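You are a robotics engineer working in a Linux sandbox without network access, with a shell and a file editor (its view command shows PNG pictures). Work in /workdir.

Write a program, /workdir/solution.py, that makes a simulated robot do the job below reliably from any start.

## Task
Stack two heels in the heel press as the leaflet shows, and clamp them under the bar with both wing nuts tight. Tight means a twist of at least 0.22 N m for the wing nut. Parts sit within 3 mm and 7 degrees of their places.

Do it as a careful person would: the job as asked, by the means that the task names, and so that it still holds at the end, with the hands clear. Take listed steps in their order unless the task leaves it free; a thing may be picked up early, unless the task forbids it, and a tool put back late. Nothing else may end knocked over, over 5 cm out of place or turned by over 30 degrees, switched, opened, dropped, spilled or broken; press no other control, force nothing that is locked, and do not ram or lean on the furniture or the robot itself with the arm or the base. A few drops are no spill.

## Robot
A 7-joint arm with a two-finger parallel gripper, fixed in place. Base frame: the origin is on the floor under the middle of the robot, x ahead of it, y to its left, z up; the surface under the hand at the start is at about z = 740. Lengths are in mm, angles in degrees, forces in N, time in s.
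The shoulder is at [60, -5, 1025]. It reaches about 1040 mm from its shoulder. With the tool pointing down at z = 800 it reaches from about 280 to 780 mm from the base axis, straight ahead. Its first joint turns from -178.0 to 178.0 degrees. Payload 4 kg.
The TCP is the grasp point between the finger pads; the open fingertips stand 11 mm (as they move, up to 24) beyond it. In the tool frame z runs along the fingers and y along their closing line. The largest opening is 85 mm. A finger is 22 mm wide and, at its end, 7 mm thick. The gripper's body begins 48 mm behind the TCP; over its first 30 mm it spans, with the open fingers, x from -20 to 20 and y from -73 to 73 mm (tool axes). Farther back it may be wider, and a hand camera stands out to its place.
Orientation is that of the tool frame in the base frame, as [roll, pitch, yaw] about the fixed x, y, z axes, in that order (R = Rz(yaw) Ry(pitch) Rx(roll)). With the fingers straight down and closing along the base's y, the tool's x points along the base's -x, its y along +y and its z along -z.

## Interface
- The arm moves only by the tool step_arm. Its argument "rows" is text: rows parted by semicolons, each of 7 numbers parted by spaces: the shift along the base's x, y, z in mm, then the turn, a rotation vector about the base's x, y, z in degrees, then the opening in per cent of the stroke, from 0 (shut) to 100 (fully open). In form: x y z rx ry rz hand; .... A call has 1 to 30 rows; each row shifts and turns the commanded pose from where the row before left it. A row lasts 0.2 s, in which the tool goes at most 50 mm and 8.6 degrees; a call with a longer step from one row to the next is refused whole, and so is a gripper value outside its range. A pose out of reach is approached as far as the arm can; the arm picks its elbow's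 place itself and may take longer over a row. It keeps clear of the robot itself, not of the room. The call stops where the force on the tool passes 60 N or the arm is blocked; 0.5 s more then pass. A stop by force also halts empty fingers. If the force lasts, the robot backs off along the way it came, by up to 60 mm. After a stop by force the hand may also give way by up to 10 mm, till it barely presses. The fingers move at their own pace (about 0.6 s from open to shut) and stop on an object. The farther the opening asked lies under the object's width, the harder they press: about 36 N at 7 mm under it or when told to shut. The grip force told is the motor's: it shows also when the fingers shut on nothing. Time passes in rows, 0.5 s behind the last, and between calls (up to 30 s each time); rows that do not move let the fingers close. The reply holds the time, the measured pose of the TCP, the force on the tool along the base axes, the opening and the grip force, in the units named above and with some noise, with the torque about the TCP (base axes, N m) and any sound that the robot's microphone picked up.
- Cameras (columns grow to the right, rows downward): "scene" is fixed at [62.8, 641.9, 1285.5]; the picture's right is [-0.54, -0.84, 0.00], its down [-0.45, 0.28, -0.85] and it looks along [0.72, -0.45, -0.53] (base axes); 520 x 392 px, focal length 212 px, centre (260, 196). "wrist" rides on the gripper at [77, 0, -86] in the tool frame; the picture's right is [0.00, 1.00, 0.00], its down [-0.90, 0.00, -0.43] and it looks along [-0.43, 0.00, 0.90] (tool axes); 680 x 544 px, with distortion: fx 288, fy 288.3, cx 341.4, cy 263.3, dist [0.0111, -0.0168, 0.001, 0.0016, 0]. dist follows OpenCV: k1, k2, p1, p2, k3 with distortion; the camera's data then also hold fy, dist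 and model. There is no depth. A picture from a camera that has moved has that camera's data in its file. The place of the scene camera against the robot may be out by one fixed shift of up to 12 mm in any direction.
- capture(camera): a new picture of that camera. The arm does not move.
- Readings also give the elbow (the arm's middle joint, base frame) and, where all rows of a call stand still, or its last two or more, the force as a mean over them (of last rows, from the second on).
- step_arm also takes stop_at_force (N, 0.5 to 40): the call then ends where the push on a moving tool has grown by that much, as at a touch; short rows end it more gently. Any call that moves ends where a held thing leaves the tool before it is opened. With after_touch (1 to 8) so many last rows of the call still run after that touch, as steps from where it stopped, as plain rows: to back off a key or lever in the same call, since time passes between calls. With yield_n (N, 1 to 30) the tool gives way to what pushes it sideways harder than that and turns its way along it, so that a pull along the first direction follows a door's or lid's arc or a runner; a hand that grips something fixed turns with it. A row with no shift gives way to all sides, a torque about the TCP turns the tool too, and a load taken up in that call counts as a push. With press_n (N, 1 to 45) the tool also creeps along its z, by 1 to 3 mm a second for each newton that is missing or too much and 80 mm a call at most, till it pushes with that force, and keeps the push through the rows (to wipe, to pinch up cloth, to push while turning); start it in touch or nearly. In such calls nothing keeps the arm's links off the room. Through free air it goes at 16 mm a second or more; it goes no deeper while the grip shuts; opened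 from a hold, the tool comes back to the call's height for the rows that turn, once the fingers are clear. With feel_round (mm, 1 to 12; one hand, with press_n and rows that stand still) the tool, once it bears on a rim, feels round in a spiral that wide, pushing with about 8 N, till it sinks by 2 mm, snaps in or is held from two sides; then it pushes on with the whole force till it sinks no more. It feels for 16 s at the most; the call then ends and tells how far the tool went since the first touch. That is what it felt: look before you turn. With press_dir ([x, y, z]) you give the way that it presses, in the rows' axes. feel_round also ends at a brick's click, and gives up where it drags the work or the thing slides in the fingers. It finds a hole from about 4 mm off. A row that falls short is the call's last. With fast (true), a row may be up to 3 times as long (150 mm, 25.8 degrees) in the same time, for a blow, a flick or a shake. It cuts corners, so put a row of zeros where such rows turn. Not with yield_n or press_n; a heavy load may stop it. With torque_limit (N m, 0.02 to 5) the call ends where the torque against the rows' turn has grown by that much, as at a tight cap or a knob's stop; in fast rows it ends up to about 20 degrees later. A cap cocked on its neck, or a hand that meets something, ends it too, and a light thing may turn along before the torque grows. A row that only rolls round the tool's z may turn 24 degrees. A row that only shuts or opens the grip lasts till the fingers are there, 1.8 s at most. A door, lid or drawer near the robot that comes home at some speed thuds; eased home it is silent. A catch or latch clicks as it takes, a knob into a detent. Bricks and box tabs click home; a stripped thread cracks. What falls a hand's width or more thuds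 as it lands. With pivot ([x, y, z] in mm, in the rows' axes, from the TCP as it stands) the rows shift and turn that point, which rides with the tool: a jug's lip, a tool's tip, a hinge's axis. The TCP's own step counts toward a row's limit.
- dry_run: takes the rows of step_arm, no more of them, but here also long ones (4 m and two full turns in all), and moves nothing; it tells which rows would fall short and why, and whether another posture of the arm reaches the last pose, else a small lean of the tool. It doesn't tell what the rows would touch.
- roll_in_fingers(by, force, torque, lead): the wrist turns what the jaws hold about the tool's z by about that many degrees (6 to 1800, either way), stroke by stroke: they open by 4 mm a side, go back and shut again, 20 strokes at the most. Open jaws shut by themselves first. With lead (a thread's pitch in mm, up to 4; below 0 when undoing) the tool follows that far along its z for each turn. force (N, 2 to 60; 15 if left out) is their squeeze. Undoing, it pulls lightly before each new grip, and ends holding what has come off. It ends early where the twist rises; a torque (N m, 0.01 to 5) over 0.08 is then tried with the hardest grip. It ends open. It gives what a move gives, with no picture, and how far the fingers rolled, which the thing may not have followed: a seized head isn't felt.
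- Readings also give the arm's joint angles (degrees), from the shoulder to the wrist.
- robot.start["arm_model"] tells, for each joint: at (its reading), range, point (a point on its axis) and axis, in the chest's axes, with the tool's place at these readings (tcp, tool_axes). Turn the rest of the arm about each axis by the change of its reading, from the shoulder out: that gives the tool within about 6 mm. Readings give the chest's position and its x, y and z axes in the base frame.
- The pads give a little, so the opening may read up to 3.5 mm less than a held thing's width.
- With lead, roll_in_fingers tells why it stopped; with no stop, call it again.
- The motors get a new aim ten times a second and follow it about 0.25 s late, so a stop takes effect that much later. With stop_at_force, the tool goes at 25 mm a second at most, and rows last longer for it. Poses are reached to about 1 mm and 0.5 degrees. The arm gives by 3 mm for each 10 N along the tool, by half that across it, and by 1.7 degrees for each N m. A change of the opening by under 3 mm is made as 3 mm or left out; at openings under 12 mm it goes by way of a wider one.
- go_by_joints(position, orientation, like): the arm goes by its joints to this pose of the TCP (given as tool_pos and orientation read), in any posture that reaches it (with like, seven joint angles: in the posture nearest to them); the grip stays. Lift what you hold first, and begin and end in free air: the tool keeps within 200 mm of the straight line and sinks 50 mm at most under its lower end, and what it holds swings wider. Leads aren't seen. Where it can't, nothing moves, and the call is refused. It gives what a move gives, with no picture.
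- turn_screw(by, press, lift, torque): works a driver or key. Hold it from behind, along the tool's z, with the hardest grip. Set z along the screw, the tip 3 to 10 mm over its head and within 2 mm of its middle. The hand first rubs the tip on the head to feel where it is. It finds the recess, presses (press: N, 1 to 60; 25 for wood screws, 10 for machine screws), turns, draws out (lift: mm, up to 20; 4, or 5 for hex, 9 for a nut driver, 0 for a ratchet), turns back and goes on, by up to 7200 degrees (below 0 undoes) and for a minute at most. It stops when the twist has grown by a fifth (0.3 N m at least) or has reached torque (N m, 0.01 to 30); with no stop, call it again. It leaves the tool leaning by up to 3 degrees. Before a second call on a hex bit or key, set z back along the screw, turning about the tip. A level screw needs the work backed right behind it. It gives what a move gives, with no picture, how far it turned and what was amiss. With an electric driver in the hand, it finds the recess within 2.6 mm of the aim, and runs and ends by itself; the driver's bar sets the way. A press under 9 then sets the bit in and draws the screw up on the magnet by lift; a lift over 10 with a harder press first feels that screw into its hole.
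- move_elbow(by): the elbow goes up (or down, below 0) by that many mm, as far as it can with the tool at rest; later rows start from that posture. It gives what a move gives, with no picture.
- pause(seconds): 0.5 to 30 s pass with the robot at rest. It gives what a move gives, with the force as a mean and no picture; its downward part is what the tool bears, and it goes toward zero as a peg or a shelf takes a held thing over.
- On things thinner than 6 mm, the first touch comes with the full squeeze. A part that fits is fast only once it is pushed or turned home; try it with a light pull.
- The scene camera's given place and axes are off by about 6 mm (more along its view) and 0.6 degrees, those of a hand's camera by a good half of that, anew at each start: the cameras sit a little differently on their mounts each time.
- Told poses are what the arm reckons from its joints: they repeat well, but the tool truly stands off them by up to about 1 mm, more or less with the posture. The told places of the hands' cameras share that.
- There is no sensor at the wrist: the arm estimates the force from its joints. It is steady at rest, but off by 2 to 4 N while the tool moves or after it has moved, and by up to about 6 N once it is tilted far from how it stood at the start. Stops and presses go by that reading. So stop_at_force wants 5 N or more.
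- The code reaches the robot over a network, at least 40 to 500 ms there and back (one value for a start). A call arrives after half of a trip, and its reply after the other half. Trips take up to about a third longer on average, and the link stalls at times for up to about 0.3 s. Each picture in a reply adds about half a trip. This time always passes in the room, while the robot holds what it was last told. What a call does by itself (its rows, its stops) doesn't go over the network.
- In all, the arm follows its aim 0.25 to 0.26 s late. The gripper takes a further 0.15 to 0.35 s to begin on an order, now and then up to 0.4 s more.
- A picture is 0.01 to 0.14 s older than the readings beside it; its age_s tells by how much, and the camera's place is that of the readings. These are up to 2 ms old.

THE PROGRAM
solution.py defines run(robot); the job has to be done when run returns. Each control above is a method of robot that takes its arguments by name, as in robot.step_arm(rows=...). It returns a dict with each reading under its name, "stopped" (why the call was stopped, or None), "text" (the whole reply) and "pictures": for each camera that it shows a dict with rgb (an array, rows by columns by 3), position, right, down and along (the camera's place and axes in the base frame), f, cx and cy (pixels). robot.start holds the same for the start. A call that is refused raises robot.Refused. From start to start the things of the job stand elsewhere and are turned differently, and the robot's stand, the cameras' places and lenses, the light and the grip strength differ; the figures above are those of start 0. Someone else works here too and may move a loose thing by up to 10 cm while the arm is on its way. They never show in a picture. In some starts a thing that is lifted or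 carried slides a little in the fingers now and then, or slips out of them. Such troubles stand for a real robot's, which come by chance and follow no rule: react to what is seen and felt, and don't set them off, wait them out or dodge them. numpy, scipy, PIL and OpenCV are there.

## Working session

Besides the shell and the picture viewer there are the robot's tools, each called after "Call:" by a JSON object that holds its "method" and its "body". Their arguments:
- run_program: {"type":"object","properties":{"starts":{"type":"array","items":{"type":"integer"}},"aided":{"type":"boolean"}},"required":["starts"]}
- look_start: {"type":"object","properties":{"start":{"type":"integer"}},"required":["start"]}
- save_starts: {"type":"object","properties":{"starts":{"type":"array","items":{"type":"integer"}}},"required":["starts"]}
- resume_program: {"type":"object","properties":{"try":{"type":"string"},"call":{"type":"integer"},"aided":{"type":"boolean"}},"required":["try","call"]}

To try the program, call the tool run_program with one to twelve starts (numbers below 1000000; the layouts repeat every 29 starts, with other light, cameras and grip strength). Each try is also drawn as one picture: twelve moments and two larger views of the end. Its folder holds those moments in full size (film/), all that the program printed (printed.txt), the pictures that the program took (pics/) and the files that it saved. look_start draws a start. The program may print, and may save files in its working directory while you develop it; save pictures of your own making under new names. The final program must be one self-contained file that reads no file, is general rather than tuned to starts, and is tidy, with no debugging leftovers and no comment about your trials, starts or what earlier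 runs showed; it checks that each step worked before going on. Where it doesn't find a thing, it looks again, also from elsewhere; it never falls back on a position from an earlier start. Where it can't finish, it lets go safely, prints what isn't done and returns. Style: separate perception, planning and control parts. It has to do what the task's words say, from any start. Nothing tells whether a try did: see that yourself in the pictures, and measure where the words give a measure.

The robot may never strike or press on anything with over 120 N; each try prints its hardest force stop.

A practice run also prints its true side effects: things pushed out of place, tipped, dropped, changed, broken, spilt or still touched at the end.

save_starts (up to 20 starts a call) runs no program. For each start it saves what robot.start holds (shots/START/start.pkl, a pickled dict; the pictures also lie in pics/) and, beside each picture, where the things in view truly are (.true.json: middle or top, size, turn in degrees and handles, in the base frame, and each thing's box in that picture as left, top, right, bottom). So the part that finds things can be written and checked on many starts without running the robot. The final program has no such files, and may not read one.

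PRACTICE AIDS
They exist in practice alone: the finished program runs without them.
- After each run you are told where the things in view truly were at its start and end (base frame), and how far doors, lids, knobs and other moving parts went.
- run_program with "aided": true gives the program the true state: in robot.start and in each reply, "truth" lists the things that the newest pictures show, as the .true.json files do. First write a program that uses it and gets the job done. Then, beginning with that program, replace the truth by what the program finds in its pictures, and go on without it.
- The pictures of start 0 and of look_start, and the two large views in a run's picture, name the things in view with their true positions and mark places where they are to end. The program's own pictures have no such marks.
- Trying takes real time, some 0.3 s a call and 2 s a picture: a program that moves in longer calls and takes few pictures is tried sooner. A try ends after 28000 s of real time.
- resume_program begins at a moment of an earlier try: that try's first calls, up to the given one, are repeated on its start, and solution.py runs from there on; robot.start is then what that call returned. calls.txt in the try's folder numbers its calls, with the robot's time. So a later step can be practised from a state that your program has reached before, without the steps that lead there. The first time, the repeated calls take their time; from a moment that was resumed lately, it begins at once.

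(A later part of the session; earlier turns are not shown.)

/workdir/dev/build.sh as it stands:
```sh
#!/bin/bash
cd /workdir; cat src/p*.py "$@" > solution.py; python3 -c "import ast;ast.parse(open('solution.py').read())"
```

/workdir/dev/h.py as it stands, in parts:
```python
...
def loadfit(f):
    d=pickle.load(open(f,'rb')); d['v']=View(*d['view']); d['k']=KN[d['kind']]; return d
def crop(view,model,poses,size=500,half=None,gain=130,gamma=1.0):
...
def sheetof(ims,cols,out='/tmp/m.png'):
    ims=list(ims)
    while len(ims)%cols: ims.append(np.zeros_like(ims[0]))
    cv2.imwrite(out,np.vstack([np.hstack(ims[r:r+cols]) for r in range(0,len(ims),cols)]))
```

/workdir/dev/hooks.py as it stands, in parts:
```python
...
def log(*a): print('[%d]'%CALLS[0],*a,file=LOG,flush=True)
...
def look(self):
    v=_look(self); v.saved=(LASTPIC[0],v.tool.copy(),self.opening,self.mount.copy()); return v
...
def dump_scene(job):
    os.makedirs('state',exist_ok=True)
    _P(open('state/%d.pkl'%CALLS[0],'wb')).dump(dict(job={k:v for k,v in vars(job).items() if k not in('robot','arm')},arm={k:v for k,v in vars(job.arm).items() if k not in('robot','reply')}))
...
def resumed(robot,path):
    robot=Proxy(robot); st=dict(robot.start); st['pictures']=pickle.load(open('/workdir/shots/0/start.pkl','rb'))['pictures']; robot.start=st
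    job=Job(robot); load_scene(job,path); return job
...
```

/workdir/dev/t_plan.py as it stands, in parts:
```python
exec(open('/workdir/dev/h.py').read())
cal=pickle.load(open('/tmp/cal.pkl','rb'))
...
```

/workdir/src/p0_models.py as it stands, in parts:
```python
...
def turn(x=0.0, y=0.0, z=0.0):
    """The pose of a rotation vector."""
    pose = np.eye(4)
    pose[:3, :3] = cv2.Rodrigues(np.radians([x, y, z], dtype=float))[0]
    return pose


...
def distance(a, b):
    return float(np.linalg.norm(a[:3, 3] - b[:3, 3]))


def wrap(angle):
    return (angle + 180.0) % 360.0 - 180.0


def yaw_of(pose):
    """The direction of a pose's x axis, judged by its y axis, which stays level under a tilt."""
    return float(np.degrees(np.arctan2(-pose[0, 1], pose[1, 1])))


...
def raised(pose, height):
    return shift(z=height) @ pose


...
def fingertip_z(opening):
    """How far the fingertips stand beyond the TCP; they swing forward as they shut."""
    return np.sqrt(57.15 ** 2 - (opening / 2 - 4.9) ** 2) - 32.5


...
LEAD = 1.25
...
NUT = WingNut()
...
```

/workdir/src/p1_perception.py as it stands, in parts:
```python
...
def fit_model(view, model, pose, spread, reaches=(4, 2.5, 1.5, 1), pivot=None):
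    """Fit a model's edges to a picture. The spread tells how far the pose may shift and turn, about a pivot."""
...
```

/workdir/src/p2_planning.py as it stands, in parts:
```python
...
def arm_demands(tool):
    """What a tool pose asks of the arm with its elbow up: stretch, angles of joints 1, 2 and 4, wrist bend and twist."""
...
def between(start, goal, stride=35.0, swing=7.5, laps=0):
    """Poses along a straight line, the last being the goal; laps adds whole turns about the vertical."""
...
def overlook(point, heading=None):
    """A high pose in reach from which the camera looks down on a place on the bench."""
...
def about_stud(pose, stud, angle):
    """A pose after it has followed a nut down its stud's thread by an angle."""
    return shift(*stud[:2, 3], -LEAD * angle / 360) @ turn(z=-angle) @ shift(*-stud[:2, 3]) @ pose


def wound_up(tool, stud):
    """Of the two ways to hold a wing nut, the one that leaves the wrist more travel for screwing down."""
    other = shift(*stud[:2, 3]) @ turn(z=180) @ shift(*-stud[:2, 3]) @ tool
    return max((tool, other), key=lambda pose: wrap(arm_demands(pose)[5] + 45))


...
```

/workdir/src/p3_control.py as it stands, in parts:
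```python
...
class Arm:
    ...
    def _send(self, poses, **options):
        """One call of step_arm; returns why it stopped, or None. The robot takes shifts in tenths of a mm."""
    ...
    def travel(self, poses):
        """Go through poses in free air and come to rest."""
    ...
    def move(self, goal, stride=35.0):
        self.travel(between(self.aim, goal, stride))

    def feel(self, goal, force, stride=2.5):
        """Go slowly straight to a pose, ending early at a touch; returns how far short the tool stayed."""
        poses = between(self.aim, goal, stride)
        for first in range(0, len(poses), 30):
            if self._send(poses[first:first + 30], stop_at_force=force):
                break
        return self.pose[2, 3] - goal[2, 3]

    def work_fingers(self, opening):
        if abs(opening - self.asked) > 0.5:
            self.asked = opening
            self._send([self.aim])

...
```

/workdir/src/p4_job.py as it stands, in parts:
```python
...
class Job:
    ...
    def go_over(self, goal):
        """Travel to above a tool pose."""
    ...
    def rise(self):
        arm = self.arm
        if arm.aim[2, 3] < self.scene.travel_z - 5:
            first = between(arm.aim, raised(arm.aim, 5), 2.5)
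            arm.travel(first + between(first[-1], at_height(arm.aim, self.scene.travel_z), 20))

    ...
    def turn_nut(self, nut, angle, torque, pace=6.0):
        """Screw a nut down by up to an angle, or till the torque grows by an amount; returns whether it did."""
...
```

```bash
cd /workdir; cat > dev/exp_tight.py <<'EOF'

def run(robot):
    try:
        job=resumed(robot,'/workdir/runs/021_start0/state/336.pkl'); arm=job.arm
        def probe(nut,angle,step,limit):
            tool = wound_up(nut.tool, nut.stud)
            lead_in = about_stud(tool, nut.stud, -5)
            if distance(arm.aim, tool) > 10:
                job.rise(); job.go_over(lead_in); arm.move(raised(lead_in, 20)); arm.feel(lead_in, 8); arm.move(tool)
            else:
                twist = arm_demands(lead_in)[5] - arm_demands(arm.aim)[5]
                arm.travel(between(arm.aim, lead_in, laps=round((twist - wrap(twist)) / 360)) + [tool])
            arm._send([arm.aim]*4); log('open T',arm.reply['ft_torque'],'F',arm.reply['wrist_force'])
            arm.work_fingers(NUT.SPAN - 9)
            arm._send([arm.aim]*4); t0=arm.reply['ft_torque'][2]; log('shut T',arm.reply['ft_torque'],'F',arm.reply['wrist_force'],arm.opening,arm.reply['gripper_force'])
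            start=arm.pose.copy()
            for a in np.arange(step,angle+0.1,step):
                arm._send([about_stud(tool,nut.stud,a-step/2)]+[about_stud(tool,nut.stud,a)]*3)
                turned=(yaw_of(start) - yaw_of(arm.pose) + 90) % 360 - 90
                log('nut',job.nuts.index(nut) if 0 else [m is nut for m in job.nuts].index(True),'cmd %.0f got %.1f tot %.0f'%(a,turned,nut.turned+turned),'T',arm.reply['ft_torque'],'F',arm.reply['wrist_force'],'z',arm.pose[2,3],'w',arm.opening)
                if arm.reply['ft_torque'][2]-t0>limit: break
            nut.tool, nut.turned = about_stud(tool, nut.stud, turned), nut.turned + turned
            arm.work_fingers(NUT.SPAN + 12); dump_scene(job)
            return a<angle
        for n in job.nuts: job.turn_nut(n,180,0.45)
        for r in range(3):
            d=[probe(n,120,10,0.7) for n in job.nuts[::-1]]
            if all(d): break
    except Exception: log(traceback.format_exc()); print(traceback.format_exc()[-500:])
EOF
dev/build.sh dev/hooks.py dev/exp_tight.py; tail -3 runs/021_start0/calls.txt
```

```text
334 778.1 s step_arm
335 785.1 s step_arm
336 786.3 s step_arm
```

Call:
{"method": "resume_program", "body": {"try": "021_start0", "call": 336}}

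```text
start 0: the program ran to its end; ended at 1020 s after 134 calls; force stops 0; side effects: none; picture: runs/022_start0/film.png
truly, at the start (base frame, mm): largest heel lift middle [755.0, 289.0, 744.0], turned -75.0 degrees; large heel lift middle [475.0, -363.0, 744.0], turned 86.0 degrees; medium heel lift middle [691.0, 431.0, 744.0], turned 84.0 degrees; small heel lift middle [613.0, -195.0, 744.0], turned 178.0 degrees; rubber heel tip middle [509.0, 300.0, 744.0], turned 147.0 degrees; largest heel lift middle [680.0, -324.0, 744.0], turned -94.0 degrees; large heel lift middle [729.0, 49.0, 744.0], turned -38.0 degrees; medium heel lift middle [429.0, 87.0, 744.0], turned 110.0 degrees; small heel lift middle [730.0, 194.0, 744.0], turned -107.0 degrees; rubber heel tip middle [438.0, -269.0, 744.0], turned -138.0 degrees; press bar middle [519.0, -21.0, 746.0], turned -91.0 degrees; wing nut middle [564.0, 197.0, 748.0], turned -27.0 degrees; wing nut middle [512.0, -236.0, 748.0], turned 14.0 degrees
truly, at the end (base frame, mm): largest heel lift middle [637.0, -46.0, 760.0], turned -90.0 degrees; large heel lift middle [635.0, 46.0, 769.0], turned -90.0 degrees; medium heel lift middle [632.0, -46.0, 778.0], turned -90.0 degrees; small heel lift middle [631.0, -45.0, 787.0], turned -90.0 degrees; rubber heel tip middle [630.0, 46.0, 795.0], turned -89.0 degrees; largest heel lift middle [637.0, 46.0, 760.0], turned -90.0 degrees; large heel lift middle [635.0, -46.0, 769.0], turned -90.0 degrees; medium heel lift middle [632.0, 47.0, 778.0], turned -90.0 degrees; small heel lift middle [631.0, 47.0, 787.0], turned -90.0 degrees; rubber heel tip middle [630.0, -46.0, 795.0], turned -90.0 degrees; press bar middle [631.0, -1.0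, 805.0], turned 90.0 degrees; wing nut middle [630.0, 108.0, 822.0], turned 108.0 degrees; heel leaflet middle [917.0, -10.0, 873.0], turned -90.0 degrees
```

```bash
cd /workdir; cat runs/022_start0/log.txt | cut -c1-170
```

```text
[339]    torque=0.45 pos [629.8, 108.4, 841.4] F [1.5, 1.3, 0.5] T [-0.28, 0.11, 0.04] w 41.6 
[340] turn 0 (180, 0.45) turned 1260 z 841.33 False
[344]    stop_a=8 pos [628.7, -107.5, 841.0] F [0.7, -0.1, -0.5] T [0.08, 0.15, 0.18] w 54.3 
[347]    torque=0.45 pos [629.6, -108.2, 841.0] F [1.2, 0.4, 0.9] T [-0.09, 0.15, 0.07] w 41.6 
[348] turn 1 (180, 0.45) turned 1261 z 840.62 False
[350] open T [0.06, 0.25, 0.1] F [1.2, -0.8, 1.1]
[352] shut T [0.15, -0.11, 0.08] F [2.4, -3.3, 3.0] 41.6 35.6
[353] nut 1 cmd 10 got 10.0 tot 1271 T [-0.13, 0.25, 0.17] F [4.8, -0.3, 3.4] z 841.2 w 41.6
[354] nut 1 cmd 20 got 20.2 tot 1281 T [0.02, 0.06, -0.03] F [4.3, -1.7, 3.3] z 841.2 w 41.6
[355] nut 1 cmd 30 got 30.0 tot 1291 T [0.29, 0.5, -0.13] F [6.2, -2.6, 3.6] z 841.1 w 41.6
[356] nut 1 cmd 40 got 40.0 tot 1300 T [-0.08, -0.02, -0.04] F [2.9, -0.5, 2.3] z 841.1 w 41.6
[357] nut 1 cmd 50 got 50.2 tot 1311 T [-0.24, 0.08, -0.12] F [2.4, 0.4, 2.3] z 841.1 w 41.6
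[358] nut 1 cmd 60 got 60.2 tot 1321 T [-0.07, 0.28, 0.01] F [2.6, -0.4, 3.3] z 841.0 w 41.6
[359] nut 1 cmd 70 got 70.2 tot 1331 T [-0.1, 0.34, 0.02] F [2.7, 0.0, 3.5] z 841.0 w 41.6
[360] nut 1 cmd 80 got 80.0 tot 1341 T [-0.02, 0.45, 0.11] F [3.5, -0.4, 2.6] z 841.0 w 41.6
[361] nut 1 cmd 90 got 90.0 tot 1351 T [-0.06, 0.12, 0.12] F [1.2, -0.1, 3.5] z 840.9 w 41.6
[362] nut 1 cmd 100 got 100.2 tot 1361 T [-0.04, 0.39, 0.12] F [2.5, -0.6, 3.7] z 840.9 w 41.6
[363] nut 1 cmd 110 got 110.1 tot 1371 T [-0.25, 0.35, 0.14] F [1.7, 0.6, 3.5] z 840.9 w 41.6
[364] nut 1 cmd 120 got 120.0 tot 1381 T [-0.01, 0.29, 0.07] F [2.5, -0.8, 4.4] z 840.8 w 41.6
[369]    stop_a=8 pos [629.1, 106.8, 840.6] F [0.9, 0.4, 0.8] T [-0.15, 0.23, 0.19] w 54.3 
[371] open T [-0.18, 0.13, 0.08] F [1.2, 1.2, 0.3]
[373] shut T [-0.32, -0.02, 0.06] F [0.9, 1.8, -0.2] 41.6 34.9
[374] nut 0 cmd 10 got 10.0 tot 1270 T [0.03, 0.14, 0.08] F [0.8, -0.8, 1.1] z 841.2 w 41.6
[375] nut 0 cmd 20 got 20.2 tot 1280 T [-0.2, 0.14, 0.13] F [0.4, 0.8, 1.5] z 841.1 w 41.6
[376] nut 0 cmd 30 got 29.9 tot 1290 T [-0.02, 0.22, 0.11] F [0.8, -0.2, 1.8] z 841.1 w 41.6
[377] nut 0 cmd 40 got 40.1 tot 1300 T [-0.16, 0.3, 0.14] F [1.2, 0.8, 1.8] z 841.2 w 41.6
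[378] nut 0 cmd 50 got 50.1 tot 1310 T [-0.14, 0.11, 0.16] F [0.4, 1.4, 1.4] z 841.1 w 41.6
[379] nut 0 cmd 60 got 60.2 tot 1320 T [-0.03, 0.32, 0.09] F [1.8, 1.2, -0.2] z 841.1 w 41.6
[380] nut 0 cmd 70 got 69.9 tot 1330 T [0.19, 0.23, 0.12] F [2.0, -0.1, 0.6] z 841.1 w 41.6
[381] nut 0 cmd 80 got 80.0 tot 1340 T [0.31, 0.21, 0.07] F [1.5, -1.2, 0.1] z 841.0 w 41.6
[382] nut 0 cmd 90 got 90.2 tot 1350 T [-0.14, 0.34, 0.15] F [1.7, 1.3, 0.1] z 841.1 w 41.6
[383] nut 0 cmd 100 got 100.1 tot 1360 T [-0.33, 0.14, 0.18] F [0.9, 1.9, 2.1] z 841.1 w 41.6
[384] nut 0 cmd 110 got 110.2 tot 1370 T [-0.04, 0.21, 0.03] F [2.2, 0.2, 1.2] z 841.0 w 41.6
[385] nut 0 cmd 120 got 120.0 tot 1380 T [-0.02, 0.06, 0.01] F [1.4, 0.2, 1.0] z 841.0 w 41.6
[390]    stop_a=8 pos [629.8, -108.3, 840.0] F [1.1, -0.4, 1.0] T [0.23, 0.24, 0.09] w 54.3 
[392] open T [0.07, 0.21, 0.08] F [1.3, 0.1, -0.1]
[394] shut T [0.09, 0.2, 0.08] F [0.7, -0.2, 2.4] 41.6 35.3
[395] nut 1 cmd 10 got 9.8 tot 1390 T [-0.09, 0.04, 0.2] F [-0.1, 0.6, 3.5] z 841.0 w 41.6
[396] nut 1 cmd 20 got 20.0 tot 1400 T [0.07, 0.03, 0.19] F [0.1, -0.1, 3.9] z 840.9 w 41.6
[397] nut 1 cmd 30 got 30.0 tot 1410 T [0.04, 0.1, 0.29] F [0.1, 0.2, 4.1] z 840.9 w 41.6
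[398] nut 1 cmd 40 got 39.8 tot 1420 T [-0.01, 0.31, 0.16] F [1.5, 1.0, 3.3] z 840.9 w 41.6
[399] nut 1 cmd 50 got 49.9 tot 1430 T [-0.12, 0.28, 0.15] F [1.5, 0.8, 5.1] z 840.8 w 41.6
[400] nut 1 cmd 60 got 60.1 tot 1441 T [0.15, 0.21, 0.08] F [0.4, 0.5, 3.7] z 840.8 w 41.6
[401] nut 1 cmd 70 got 69.9 tot 1450 T [0.06, 0.26, 0.09] F [0.9, 1.2, 3.8] z 840.8 w 41.6
[402] nut 1 cmd 80 got 79.9 tot 1460 T [0.18, 0.28, 0.15] F [0.8, 0.4, 2.6] z 840.7 w 41.6
[403] nut 1 cmd 90 got 89.7 tot 1470 T [0.09, 0.4, 0.05] F [2.2, 0.7, 3.6] z 840.7 w 41.6
[404] nut 1 cmd 100 got 99.9 tot 1480 T [0.06, 0.07, 0.11] F [-0.3, 0.4, 4.4] z 840.7 w 41.6
[405] nut 1 cmd 110 got 110.0 tot 1491 T [-0.02, 0.19, 0.08] F [1.6, 0.2, 4.7] z 840.6 w 41.6
[406] nut 1 cmd 120 got 119.6 tot 1500 T [0.31, 0.14, 0.18] F [1.0, -1.4, 4.5] z 840.6 w 41.6
[411]    stop_a=8 pos [629.1, 108.2, 840.8] F [0.2, 1.9, 0.8] T [-0.11, 0.01, 0.12] w 54.3 
[413] open T [0.0, -0.09, 0.09] F [-1.0, 1.0, -1.6]
[415] shut T [0.01, -0.1, 0.07] F [-0.9, 1.1, -1.5] 41.6 35.5
[416] nut 0 cmd 10 got 9.8 tot 1390 T [-0.06, 0.26, 0.1] F [1.3, 0.8, 0.3] z 841.4 w 41.6
[417] nut 0 cmd 20 got 20.1 tot 1400 T [-0.1, 0.25, 0.16] F [1.9, 0.9, 1.7] z 841.4 w 41.6
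[418] nut 0 cmd 30 got 30.0 tot 1410 T [-0.19, 0.35, 0.1] F [1.6, 2.3, 1.5] z 841.4 w 41.6
[419] nut 0 cmd 40 got 40.1 tot 1420 T [-0.17, 0.35, 0.2] F [1.6, 1.0, 1.2] z 841.3 w 41.6
[420] nut 0 cmd 50 got 49.8 tot 1430 T [-0.06, 0.23, 0.18] F [2.1, 0.3, 0.4] z 841.3 w 41.6
[421] nut 0 cmd 60 got 60.0 tot 1440 T [0.08, -0.08, 0.15] F [0.6, -0.1, 0.7] z 841.3 w 41.6
[422] nut 0 cmd 70 got 69.8 tot 1450 T [0.15, 0.27, 0.28] F [2.7, -0.8, 1.0] z 841.2 w 41.6
[423] nut 0 cmd 80 got 79.8 tot 1460 T [-0.04, -0.08, 0.12] F [-0.2, -0.1, 1.4] z 841.2 w 41.6
[424] nut 0 cmd 90 got 90.1 tot 1470 T [0.07, 0.19, 0.11] F [0.6, -0.2, -0.3] z 841.1 w 41.6
[425] nut 0 cmd 100 got 99.9 tot 1480 T [-0.09, 0.06, 0.23] F [1.0, -0.3, -0.5] z 841.0 w 41.6
[426] nut 0 cmd 110 got 110.0 tot 1490 T [-0.42, 0.1, 0.14] F [1.0, 1.5, -1.2] z 841.0 w 41.6
[427] nut 0 cmd 120 got 120.1 tot 1500 T [0.14, 0.49, 0.33] F [1.7, 1.0, 1.9] z 841.1 w 41.6
[432]    stop_a=8 pos [629.2, -107.7, 839.2] F [0.9, 0.3, 1.7] T [0.13, 0.09, 0.27] w 54.3 
[434] open T [-0.11, 0.05, 0.27] F [0.1, 1.4, 0.8]
[436] shut T [0.0, 0.05, 0.41] F [-0.8, 1.9, 1.7] 41.6 35.0
[437] nut 1 cmd 10 got 10.0 tot 1510 T [0.2, 0.31, 0.14] F [1.5, -0.8, 0.6] z 839.9 w 41.6
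[438] nut 1 cmd 20 got 20.2 tot 1520 T [0.37, 0.18, 0.07] F [0.7, -1.6, 0.1] z 840.0 w 41.6
[439] nut 1 cmd 30 got 30.1 tot 1530 T [0.23, -0.06, 0.28] F [0.0, 1.1, 0.3] z 840.1 w 41.6
[440] nut 1 cmd 40 got 39.8 tot 1540 T [0.46, 0.03, 0.21] F [0.0, -0.8, 0.2] z 840.1 w 41.6
[441] nut 1 cmd 50 got 49.9 tot 1550 T [0.04, 0.07, 0.27] F [1.0, 0.6, -0.8] z 840.1 w 41.6
[442] nut 1 cmd 60 got 59.8 tot 1560 T [0.14, 0.06, 0.01] F [0.3, 1.3, 3.0] z 840.1 w 41.6
[443] nut 1 cmd 70 got 69.8 tot 1570 T [0.14, 0.05, 0.13] F [0.1, 0.4, 1.1] z 840.0 w 41.6
[444] nut 1 cmd 80 got 79.7 tot 1580 T [-0.13, 0.64, 0.02] F [2.5, 1.2, 4.0] z 840.0 w 41.6
[445] nut 1 cmd 90 got 89.7 tot 1590 T [0.1, 0.36, 0.12] F [0.7, 0.3, 4.5] z 840.0 w 41.6
[446] nut 1 cmd 100 got 99.8 tot 1600 T [0.02, 0.44, 0.35] F [2.2, 0.3, 2.4] z 839.9 w 41.6
[447] nut 1 cmd 110 got 109.5 tot 1610 T [-0.14, 0.49, 0.51] F [3.2, 0.9, 2.0] z 839.9 w 41.6
[448] nut 1 cmd 120 got 119.3 tot 1619 T [0.11, 0.57, 0.4] F [2.9, 1.8, 6.0] z 839.9 w 41.6
[453]    stop_a=8 pos [629.3, 107.4, 840.6] F [1.1, 0.3, 1.4] T [-0.04, 0.11, 0.17] w 54.3 
[455] open T [-0.15, 0.06, 0.12] F [1.1, 0.6, 0.8]
[457] shut T [-0.31, -0.04, 0.18] F [0.8, 0.6, 0.8] 41.6 35.0
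[458] nut 0 cmd 10 got 9.3 tot 1509 T [0.09, 0.04, 0.39] F [0.4, -0.3, 0.2] z 840.6 w 41.6
[459] nut 0 cmd 20 got 19.3 tot 1519 T [0.15, 0.12, 0.54] F [1.1, 0.5, 0.1] z 840.6 w 41.6
[460] nut 0 cmd 30 got 29.3 tot 1529 T [0.19, 0.1, 0.47] F [0.6, 0.3, 0.9] z 840.6 w 41.6
[461] nut 0 cmd 40 got 39.8 tot 1540 T [0.02, 0.22, 0.3] F [1.5, 1.1, 0.5] z 840.7 w 40.8
[462] nut 0 cmd 50 got 50.1 tot 1550 T [0.01, 0.37, -0.04] F [0.6, -1.4, 0.4] z 840.9 w 38.4
[463]     pos [628.0, 110.7, 840.5] F [1.1, 0.5, 1.1] T [-0.03, 0.12, -0.03] w 30.0 stopped in row 4: the held thing left the tool
[463] nut 0 cmd 60 got 60.6 tot 1561 T [-0.03, 0.12, -0.03] F [1.1, 0.5, 1.1] z 840.5 w 30.0
[464] nut 0 cmd 70 got 69.4 tot 1569 T [0.19, 0.04, 0.07] F [0.0, -0.9, 0.2] z 840.3 w 32.8
[465] nut 0 cmd 80 got 79.2 tot 1579 T [0.12, 0.08, 0.13] F [-0.1, -0.4, -0.6] z 839.7 w 32.8
[466] nut 0 cmd 90 got 89.1 tot 1589 T [0.04, 0.16, 0.15] F [0.6, -0.1, 0.8] z 840.0 w 32.8
[467] nut 0 cmd 100 got 99.1 tot 1599 T [0.17, 0.31, 0.11] F [2.4, -0.4, 0.5] z 840.4 w 32.8
[468] nut 0 cmd 110 got 109.5 tot 1609 T [0.2, 0.12, 0.1] F [1.0, -0.4, 0.2] z 839.7 w 32.8
[469] nut 0 cmd 120 got 119.3 tot 1619 T [0.13, 0.23, 0.12] F [1.8, -0.1, -0.7] z 840.1 w 32.8
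```

```bash
cd /workdir; ls runs/022_start0/state; head -5 runs/022_start0/calls.txt; tail -2 runs/022_start0/calls.txt; cat > dev/exp_tight.py <<'EOF'

def run(robot):
    try:
        job=resumed(robot,'/workdir/runs/022_start0/state/428.pkl'); arm=job.arm
        GAP=26.
        # fork pose: relative to wing-tip pinch, wings lie along tool y; fork centred = turn by 90
        for n in job.nuts:
            n.tool=about_stud(n.tool,n.stud,90+44-0); n.tool=raised(n.tool,LEAD*134/360-(fingertip_z(GAP)-fingertip_z(42)))
        def probe(nut,angle,step,limit):
            tool = wound_up(nut.tool, nut.stud)
            lead_in = about_stud(tool, nut.stud, -30)
            job.rise(); arm.work_fingers(GAP); job.go_over(lead_in); arm.move(raised(lead_in, 20)); arm.feel(lead_in, 8)
            arm.move(about_stud(tool,nut.stud,-15))
            for _ in range(2):
                r=arm.robot.pause(seconds=8); log('free T',r['ft_torque'],'F',r['wrist_force'])
            start=tool
            for a in np.arange(-10,angle+0.1,step):
                arm._send([about_stud(tool,nut.stud,a-step/2)]+[about_stud(tool,nut.stud,a)]*3)
                turned=(yaw_of(start) - yaw_of(arm.pose) + 90) % 360 - 90
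                r=arm.robot.pause(seconds=5)
                log('nut',[m is nut for m in job.nuts].index(True),'cmd %.0f lag %.1f tot %.0f'%(a,a-turned,nut.turned+turned),'Tz',arm.reply['ft_torque'][2],'paused',r['ft_torque'][2],'F',r['wrist_force'],'w',arm.opening,r['gripper_force'])
                if r['ft_torque'][2]>limit: break
            nut.tool, nut.turned = about_stud(tool, nut.stud, turned), nut.turned + turned
            arm.move(about_stud(nut.tool,nut.stud,-20)); dump_scene(job)
            return a<angle
        for r in range(5):
            d=[probe(n,60,10,1.6) for n in job.nuts[::-1]]
            if all(d): break
        job.rise()
        arm.move(overlook(job.scene.press[:3,3])); arm.look()
    except Exception: log(traceback.format_exc()); print(traceback.format_exc()[-500:])
EOF
dev/build.sh dev/hooks.py dev/exp_tight.py
```

```text
365.pkl
386.pkl
407.pkl
428.pkl
449.pkl
470.pkl
1 1.3 s step_arm
2 9.1 s go_by_joints
3 9.1 s capture
4 12.5 s step_arm
5 12.5 s capture
469 1019.2 s step_arm
470 1020.3 s step_arm
```

Call:
{"method": "resume_program", "body": {"try": "022_start0", "call": 428}}

```text
start 0: the program ran to its end; ended at 1041 s after 26 calls; force stops 0; side effects: none; picture: runs/023_start0/film.png
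truly, at the start (base frame, mm): largest heel lift middle [755.0, 289.0, 744.0], turned -75.0 degrees; large heel lift middle [475.0, -363.0, 744.0], turned 86.0 degrees; medium heel lift middle [691.0, 431.0, 744.0], turned 84.0 degrees; small heel lift middle [613.0, -195.0, 744.0], turned 178.0 degrees; rubber heel tip middle [509.0, 300.0, 744.0], turned 147.0 degrees; largest heel lift middle [680.0, -324.0, 744.0], turned -94.0 degrees; large heel lift middle [729.0, 49.0, 744.0], turned -38.0 degrees; medium heel lift middle [429.0, 87.0, 744.0], turned 110.0 degrees; small heel lift middle [730.0, 194.0, 744.0], turned -107.0 degrees; rubber heel tip middle [438.0, -269.0, 744.0], turned -138.0 degrees; press bar middle [519.0, -21.0, 746.0], turned -91.0 degrees; wing nut middle [564.0, 197.0, 748.0], turned -27.0 degrees; wing nut middle [512.0, -236.0, 748.0], turned 14.0 degrees
truly, at the end (base frame, mm): largest heel lift middle [637.0, -46.0, 760.0], turned -90.0 degrees; large heel lift middle [635.0, 46.0, 769.0], turned -90.0 degrees; medium heel lift middle [632.0, -46.0, 778.0], turned -90.0 degrees; small heel lift middle [631.0, -45.0, 787.0], turned -90.0 degrees; rubber heel tip middle [630.0, 46.0, 796.0], turned -89.0 degrees; largest heel lift middle [637.0, 46.0, 760.0], turned -90.0 degrees; large heel lift middle [635.0, -46.0, 769.0], turned -90.0 degrees; medium heel lift middle [632.0, 46.0, 778.0], turned -90.0 degrees; small heel lift middle [631.0, 47.0, 787.0], turned -90.0 degrees; rubber heel tip middle [630.0, -46.0, 796.0], turned -90.0 degrees; press bar middle [631.0, -1.0, 805.0], turned 90.0 degrees; wing nut middle [630.0, -108.0, 822.0], turned 48.0 degrees; heel leaflet middle [917.0, -10.0, 873.0], turned -90.0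 degrees
t_stud(nut.tool,nut.stud,-20)); dump_scene(job)
    ~~~~~~~~^^^^^^^^^^^^^^^^^^^^^^^^^^^^^^^^^^^
  File "solution.py", line 1111, in move
    self.travel(between(self.aim, goal, stride))
    ~~~~~~~~~~~^^^^^^^^^^^^^^^^^^^^^^^^^^^^^^^^^
  File "solution.py", line 1106, in travel
    raise Trouble(f"the arm did not get through ({stopped or 'it fell short'})")
<run_path>.Trouble: the arm did not get through (stopped in row 3: the held thing left the tool; the commanded pose is now the measured one)
```

```bash
cd /workdir; cat runs/023_start0/log.txt | cut -c1-200 | head -30
```

```text
[434]    stop_a=8 pos [629.1, -107.8, 837.9] F [0.4, 0.3, -0.5] T [-0.1, 0.19, 0.18] w 26.4 
[436] free T [-0.09, 0.33, 0.13] F [1.7, 0.6, -0.3]
[437] free T [-0.06, 0.34, 0.14] F [1.7, 0.5, -0.3]
[439] nut 1 cmd -10 lag 0.0 tot 1490 Tz 0.15 paused 0.16 F [2.1, -0.1, 1.2] w 26.4 0.1
[441] nut 1 cmd 0 lag 0.2 tot 1500 Tz 0.18 paused 0.18 F [3.6, 1.7, 1.8] w 26.4 0.5
[443] nut 1 cmd 10 lag 0.2 tot 1510 Tz 0.35 paused 0.32 F [3.6, 2.1, 0.7] w 27.2 1.6
[445] nut 1 cmd 20 lag 0.1 tot 1520 Tz 0.24 paused 0.26 F [1.3, -1.3, 0.9] w 23.1 1.9
[447] nut 1 cmd 30 lag 0.2 tot 1530 Tz 0.26 paused 0.22 F [0.2, 0.8, -0.2] w 23.7 3.7
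[449] nut 1 cmd 40 lag 0.4 tot 1540 Tz 0.33 paused 0.27 F [2.1, 0.6, -1.2] w 23.7 4.2
[451] nut 1 cmd 50 lag 0.3 tot 1550 Tz 0.26 paused 0.2 F [3.1, 0.9, 0.4] w 24.1 3.5
[453] nut 1 cmd 60 lag 0.3 tot 1560 Tz 0.49 paused 0.41 F [2.8, 0.5, 0.8] w 24.1 4.5
[454]     pos [629.2, -108.2, 838.4] F [0.8, -0.2, -0.4] T [0.1, 0.24, 0.14] w 26.0 stopped in row 3: the held thing left the tool
[454] Traceback (most recent call last):
  File "solution.py", line 1610, in run
    d=[probe(n,60,10,1.6) for n in job.nuts[::-1]]
       ~~~~~^^^^^^^^^^^^^
  File "solution.py", line 1607, in probe
    arm.move(about_stud(nut.tool,nut.stud,-20)); dump_scene(job)
    ~~~~~~~~^^^^^^^^^^^^^^^^^^^^^^^^^^^^^^^^^^^
  File "solution.py", line 1111, in move
    self.travel(between(self.aim, goal, stride))
    ~~~~~~~~~~~^^^^^^^^^^^^^^^^^^^^^^^^^^^^^^^^^
  File "solution.py", line 1106, in travel
    raise Trouble(f"the arm did not get through ({stopped or 'it fell short'})")
<run_path>.Trouble: the arm did not get through (stopped in row 3: the held thing left the tool; the commanded pose is now the measured one)
```

View /workdir/runs/023_start0/film.png

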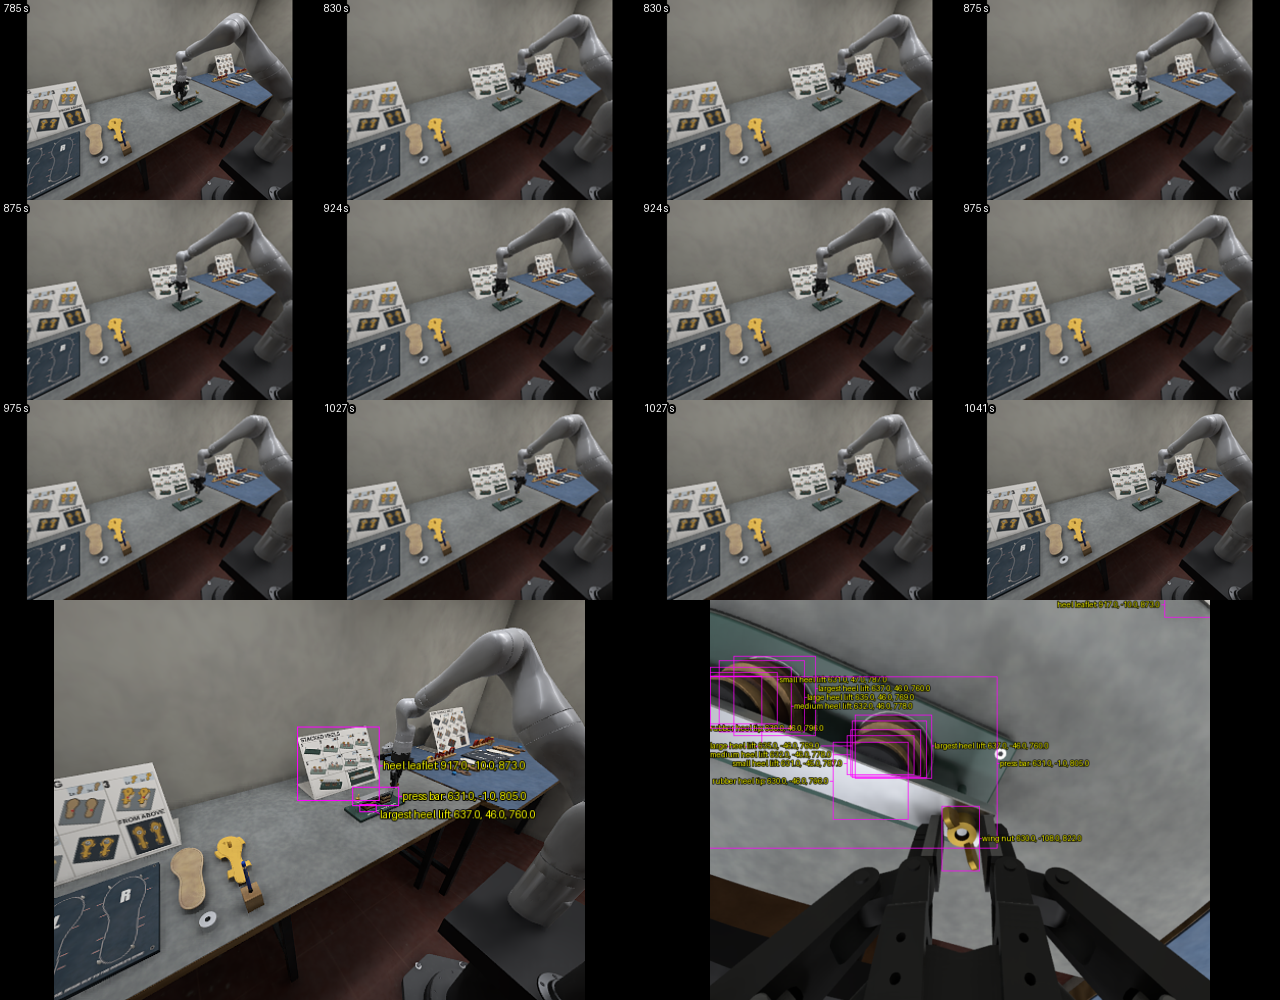

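```bash
cd /workdir; cat > dev/exp_tight.py <<'EOF'

def run(robot):
    try:
        job=resumed(robot,'/workdir/runs/022_start0/state/428.pkl'); arm=job.arm
        for n in job.nuts:
            n.tool=about_stud(n.tool,n.stud,90+31-0); n.tool=raised(n.tool,LEAD*121/360+(fingertip_z(17)-fingertip_z(42)))
        def probe(nut,angle,step,limit):
            tool = wound_up(nut.tool, nut.stud)
            lead_in = about_stud(tool, nut.stud, -20)
            job.rise(); arm.work_fingers(34); job.go_over(lead_in); arm.move(raised(lead_in, 20)); arm.feel(lead_in, 8)
            arm.move(about_stud(tool,nut.stud,-15))
            r=arm.robot.pause(seconds=8); log('free T',r['ft_torque'],'F',r['wrist_force'])
            arm.work_fingers(8)
            r=arm.robot.pause(seconds=8); log('shut T',r['ft_torque'],'F',r['wrist_force'],arm.opening)
            start=tool
            for a in np.arange(-5,angle+0.1,step):
                arm._send([about_stud(tool,nut.stud,a-step/2)]+[about_stud(tool,nut.stud,a)]*3)
                turned=(yaw_of(start) - yaw_of(arm.pose) + 90) % 360 - 90
                r=arm.robot.pause(seconds=5)
                log('nut',[m is nut for m in job.nuts].index(True),'cmd %.0f lag %.1f tot %.0f'%(a,a-turned,nut.turned+turned),'Tz',arm.reply['ft_torque'][2],'paused',r['ft_torque'][2],'F',r['wrist_force'],'w',arm.opening,r['gripper_force'])
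                if r['ft_torque'][2]>limit: break
            nut.tool, nut.turned = about_stud(tool, nut.stud, turned), nut.turned + turned
            arm.work_fingers(34); dump_scene(job)
            return a<angle
        for r in range(4):
            d=[probe(n,65,10,1.8) for n in job.nuts[::-1]]
            if all(d): break
    except Exception: log(traceback.format_exc()); print(traceback.format_exc()[-500:])
EOF
dev/build.sh dev/hooks.py dev/exp_tight.py
```

```text
(no output)
```

Call:
{"method": "resume_program", "body": {"try": "022_start0", "call": 428}}

```text
start 0: the program ran to its end; ended at 1391 s after 130 calls; force stops 0; side effects: hl nut0 is still touched; picture: runs/024_start0/film.png
truly, at the start (base frame, mm): largest heel lift middle [755.0, 289.0, 744.0], turned -75.0 degrees; large heel lift middle [475.0, -363.0, 744.0], turned 86.0 degrees; medium heel lift middle [691.0, 431.0, 744.0], turned 84.0 degrees; small heel lift middle [613.0, -195.0, 744.0], turned 178.0 degrees; rubber heel tip middle [509.0, 300.0, 744.0], turned 147.0 degrees; largest heel lift middle [680.0, -324.0, 744.0], turned -94.0 degrees; large heel lift middle [729.0, 49.0, 744.0], turned -38.0 degrees; medium heel lift middle [429.0, 87.0, 744.0], turned 110.0 degrees; small heel lift middle [730.0, 194.0, 744.0], turned -107.0 degrees; rubber heel tip middle [438.0, -269.0, 744.0], turned -138.0 degrees; press bar middle [519.0, -21.0, 746.0], turned -91.0 degrees; wing nut middle [564.0, 197.0, 748.0], turned -27.0 degrees; wing nut middle [512.0, -236.0, 748.0], turned 14.0 degrees
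truly, at the end (base frame, mm): largest heel lift middle [637.0, -46.0, 760.0], turned -90.0 degrees; large heel lift middle [635.0, 46.0, 769.0], turned -90.0 degrees; medium heel lift middle [632.0, -46.0, 778.0], turned -90.0 degrees; small heel lift middle [631.0, -45.0, 787.0], turned -90.0 degrees; rubber heel tip middle [630.0, 46.0, 795.0], turned -89.0 degrees; largest heel lift middle [637.0, 46.0, 760.0], turned -90.0 degrees; large heel lift middle [635.0, -46.0, 769.0], turned -90.0 degrees; medium heel lift middle [632.0, 47.0, 778.0], turned -90.0 degrees; small heel lift middle [631.0, 47.0, 787.0], turned -90.0 degrees; rubber heel tip middle [630.0, -46.0, 795.0], turned -90.0 degrees; press bar middle [631.0, -1.0, 805.0], turned 90.0 degrees; wing nut middle [630.0, 108.0, 822.0], turned 64.0 degrees; wing nut middle [630.0, -108.0, 822.0], turned -56.0 degrees; heel leaflet middle [917.0, -10.0, 873.0], turned -90.0 degrees
```

```bash
cd /workdir; cat runs/024_start0/log.txt | cut -c1-130 | grep -v stop_a
```

```text
[436] free T [-0.17, 0.19, 0.26] F [0.9, 1.6, -0.5]
[438] shut T [-0.28, 0.09, 0.2] F [3.1, 2.7, 0.0] 16.4
[440] nut 1 cmd -5 lag 0.1 tot 1495 Tz 0.31 paused 0.28 F [3.8, 0.5, 0.4] w 15.6 22.6
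[442] nut 1 cmd 5 lag 0.5 tot 1505 Tz 0.34 paused 0.32 F [3.9, 1.9, -0.5] w 16.0 22.4
[444] nut 1 cmd 15 lag 0.4 tot 1515 Tz 0.26 paused 0.16 F [5.4, 0.6, -0.3] w 16.0 22.9
[446] nut 1 cmd 25 lag 0.4 tot 1525 Tz 0.25 paused 0.24 F [5.6, 2.2, -0.1] w 16.0 22.9
[448] nut 1 cmd 35 lag 0.6 tot 1534 Tz 0.31 paused 0.21 F [4.5, 1.7, 0.6] w 16.0 23.7
[450] nut 1 cmd 45 lag 0.3 tot 1545 Tz 0.36 paused 0.26 F [7.3, 1.4, 0.4] w 16.0 22.5
[452] nut 1 cmd 55 lag 0.5 tot 1555 Tz 0.39 paused 0.35 F [4.7, 0.5, 0.8] w 16.0 23.3
[454] nut 1 cmd 65 lag 0.3 tot 1565 Tz 0.28 paused 0.17 F [5.6, 0.3, 2.0] w 16.0 23.4
[461] free T [0.14, 0.18, 0.03] F [0.8, -0.6, 0.8]
[463] shut T [0.15, 0.15, 0.01] F [1.4, -0.1, 1.0] 16.4
[465] nut 0 cmd -5 lag 0.1 tot 1495 Tz 0.2 paused 0.16 F [4.2, 2.3, -0.1] w 16.0 22.9
[467] nut 0 cmd 5 lag 0.3 tot 1505 Tz 0.36 paused 0.24 F [4.0, 2.4, -0.1] w 16.0 23.6
[469] nut 0 cmd 15 lag 0.8 tot 1514 Tz 0.37 paused 0.21 F [4.6, 2.5, 0.3] w 16.0 23.8
[471] nut 0 cmd 25 lag 0.6 tot 1524 Tz 0.55 paused 0.35 F [4.2, 1.8, 0.1] w 16.0 23.2
[473] nut 0 cmd 35 lag 0.8 tot 1534 Tz 0.45 paused 0.44 F [3.9, 2.2, 0.3] w 16.4 23.2
[475] nut 0 cmd 45 lag 0.8 tot 1544 Tz 0.63 paused 0.57 F [3.8, 1.8, 1.2] w 16.4 23.8
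[477] nut 0 cmd 55 lag 1.0 tot 1554 Tz 0.62 paused 0.42 F [4.0, 3.1, 0.5] w 16.4 24.0
[479] nut 0 cmd 65 lag 1.0 tot 1564 Tz 0.76 paused 0.8 F [5.9, -1.5, 1.4] w 16.8 25.9
[486] free T [0.04, 0.14, 0.01] F [1.0, 0.1, 0.7]
[488] shut T [0.02, 0.17, -0.05] F [2.6, -2.1, 0.6] 16.4
[490] nut 1 cmd -5 lag 0.2 tot 1560 Tz 0.1 paused 0.06 F [0.9, 0.4, 0.8] w 15.6 26.3
[492] nut 1 cmd 5 lag 0.6 tot 1569 Tz 0.44 paused 0.11 F [2.0, 0.0, 0.4] w 16.4 27.1
[494] nut 1 cmd 15 lag 0.7 tot 1579 Tz 0.26 paused 0.13 F [1.9, 0.4, 0.3] w 16.4 27.5
[496] nut 1 cmd 25 lag 0.9 tot 1589 Tz 0.69 paused 0.5 F [2.1, 0.4, 0.4] w 16.4 27.1
[498] nut 1 cmd 35 lag 1.0 tot 1599 Tz 0.66 paused 0.45 F [0.9, -1.0, 1.1] w 16.4 26.9
[500] nut 1 cmd 45 lag 0.9 tot 1609 Tz 0.75 paused 0.48 F [1.0, -0.3, 0.7] w 16.8 27.4
[502] nut 1 cmd 55 lag 1.3 tot 1619 Tz 0.78 paused 0.61 F [1.1, -0.8, 0.3] w 16.8 28.0
[504] nut 1 cmd 65 lag 1.4 tot 1628 Tz 0.81 paused 0.44 F [0.4, 0.8, 1.0] w 16.8 27.9
[511] free T [0.2, 0.43, 0.25] F [2.4, -1.7, 1.5]
[513] shut T [0.2, 0.24, 0.17] F [2.9, -2.6, 1.6] 16.4
[515] nut 0 cmd -5 lag 0.3 tot 1559 Tz 0.38 paused 0.32 F [2.2, -0.7, -0.6] w 16.0 28.2
[517] nut 0 cmd 5 lag 2.4 tot 1567 Tz 1.49 paused 1.25 F [3.5, -1.4, 0.8] w 17.9 34.6
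[519] nut 0 cmd 15 lag 3.4 tot 1576 Tz 2.03 paused 1.92 F [5.6, 0.2, 2.2] w 23.7 35.8
[526] free T [0.28, 0.1, 0.12] F [1.5, -0.3, 0.8]
[528] shut T [0.28, 0.15, 0.02] F [2.1, 0.2, 0.7] 16.4
[530] nut 1 cmd -5 lag 0.2 tot 1623 Tz 0.28 paused 0.23 F [1.2, 0.2, 0.9] w 15.6 25.6
[532] nut 1 cmd 5 lag 1.3 tot 1632 Tz 0.86 paused 0.6 F [2.5, 1.6, -0.2] w 16.8 28.3
[534] nut 1 cmd 15 lag 1.3 tot 1642 Tz 1.04 paused 0.71 F [1.6, 0.4, 1.7] w 17.2 28.1
[536] nut 1 cmd 25 lag 1.6 tot 1652 Tz 1.12 paused 0.76 F [-0.4, 0.9, 1.5] w 17.2 29.5
[538] nut 1 cmd 35 lag 1.7 tot 1662 Tz 1.09 paused 0.69 F [0.3, -0.1, 0.2] w 17.6 29.6
[540] nut 1 cmd 45 lag 2.7 tot 1671 Tz 1.64 paused 1.45 F [-0.9, -1.6, 0.4] w 19.6 36.3
[542] nut 1 cmd 55 lag 3.9 tot 1680 Tz 2.1 paused 1.86 F [-0.7, -1.5, 1.0] w 25.6 36.0
[549] free T [0.03, 0.27, 0.09] F [0.8, -0.2, -0.1]
[551] shut T [-0.02, 0.21, 0.29] F [1.7, -1.8, 0.4] 16.0
[553] nut 0 cmd -5 lag 2.3 tot 1568 Tz 1.42 paused 1.49 F [3.0, -1.1, 1.4] w 18.9 32.8
[555] nut 0 cmd 5 lag 3.6 tot 1577 Tz 2.24 paused 1.72 F [4.6, 2.7, -0.2] w 24.4 36.3
[557] nut 0 cmd 15 lag 5.2 tot 1585 Tz 2.73 paused 2.27 F [6.1, 0.2, 0.4] w 31.2 35.5
```

```bash
cd /workdir
cat > /tmp/a.py <<'EOF'
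exec(open('/workdir/dev/h.py').read())
ims=[]
for f in sorted(glob.glob('/workdir/runs/021_start*/fits/*rest.pkl')):
    d=loadfit(f)
    if d['k'] is NUT:
        fit=fit_model(d['v'],NUT.edges,d['pose'],(.01,)*6,(1,))
        im=crop(d['v'],NUT.edges,[d['pose']],size=320,gain=110); cv2.putText(im,f[-20:-9]+' %.2f'%fit.support,(3,14),0,0.5,(0,0,255)); ims.append(im)
print(len(ims)); sheetof(ims[:20],5)
EOF
python3 /tmp/a.py
```

```text
18
```

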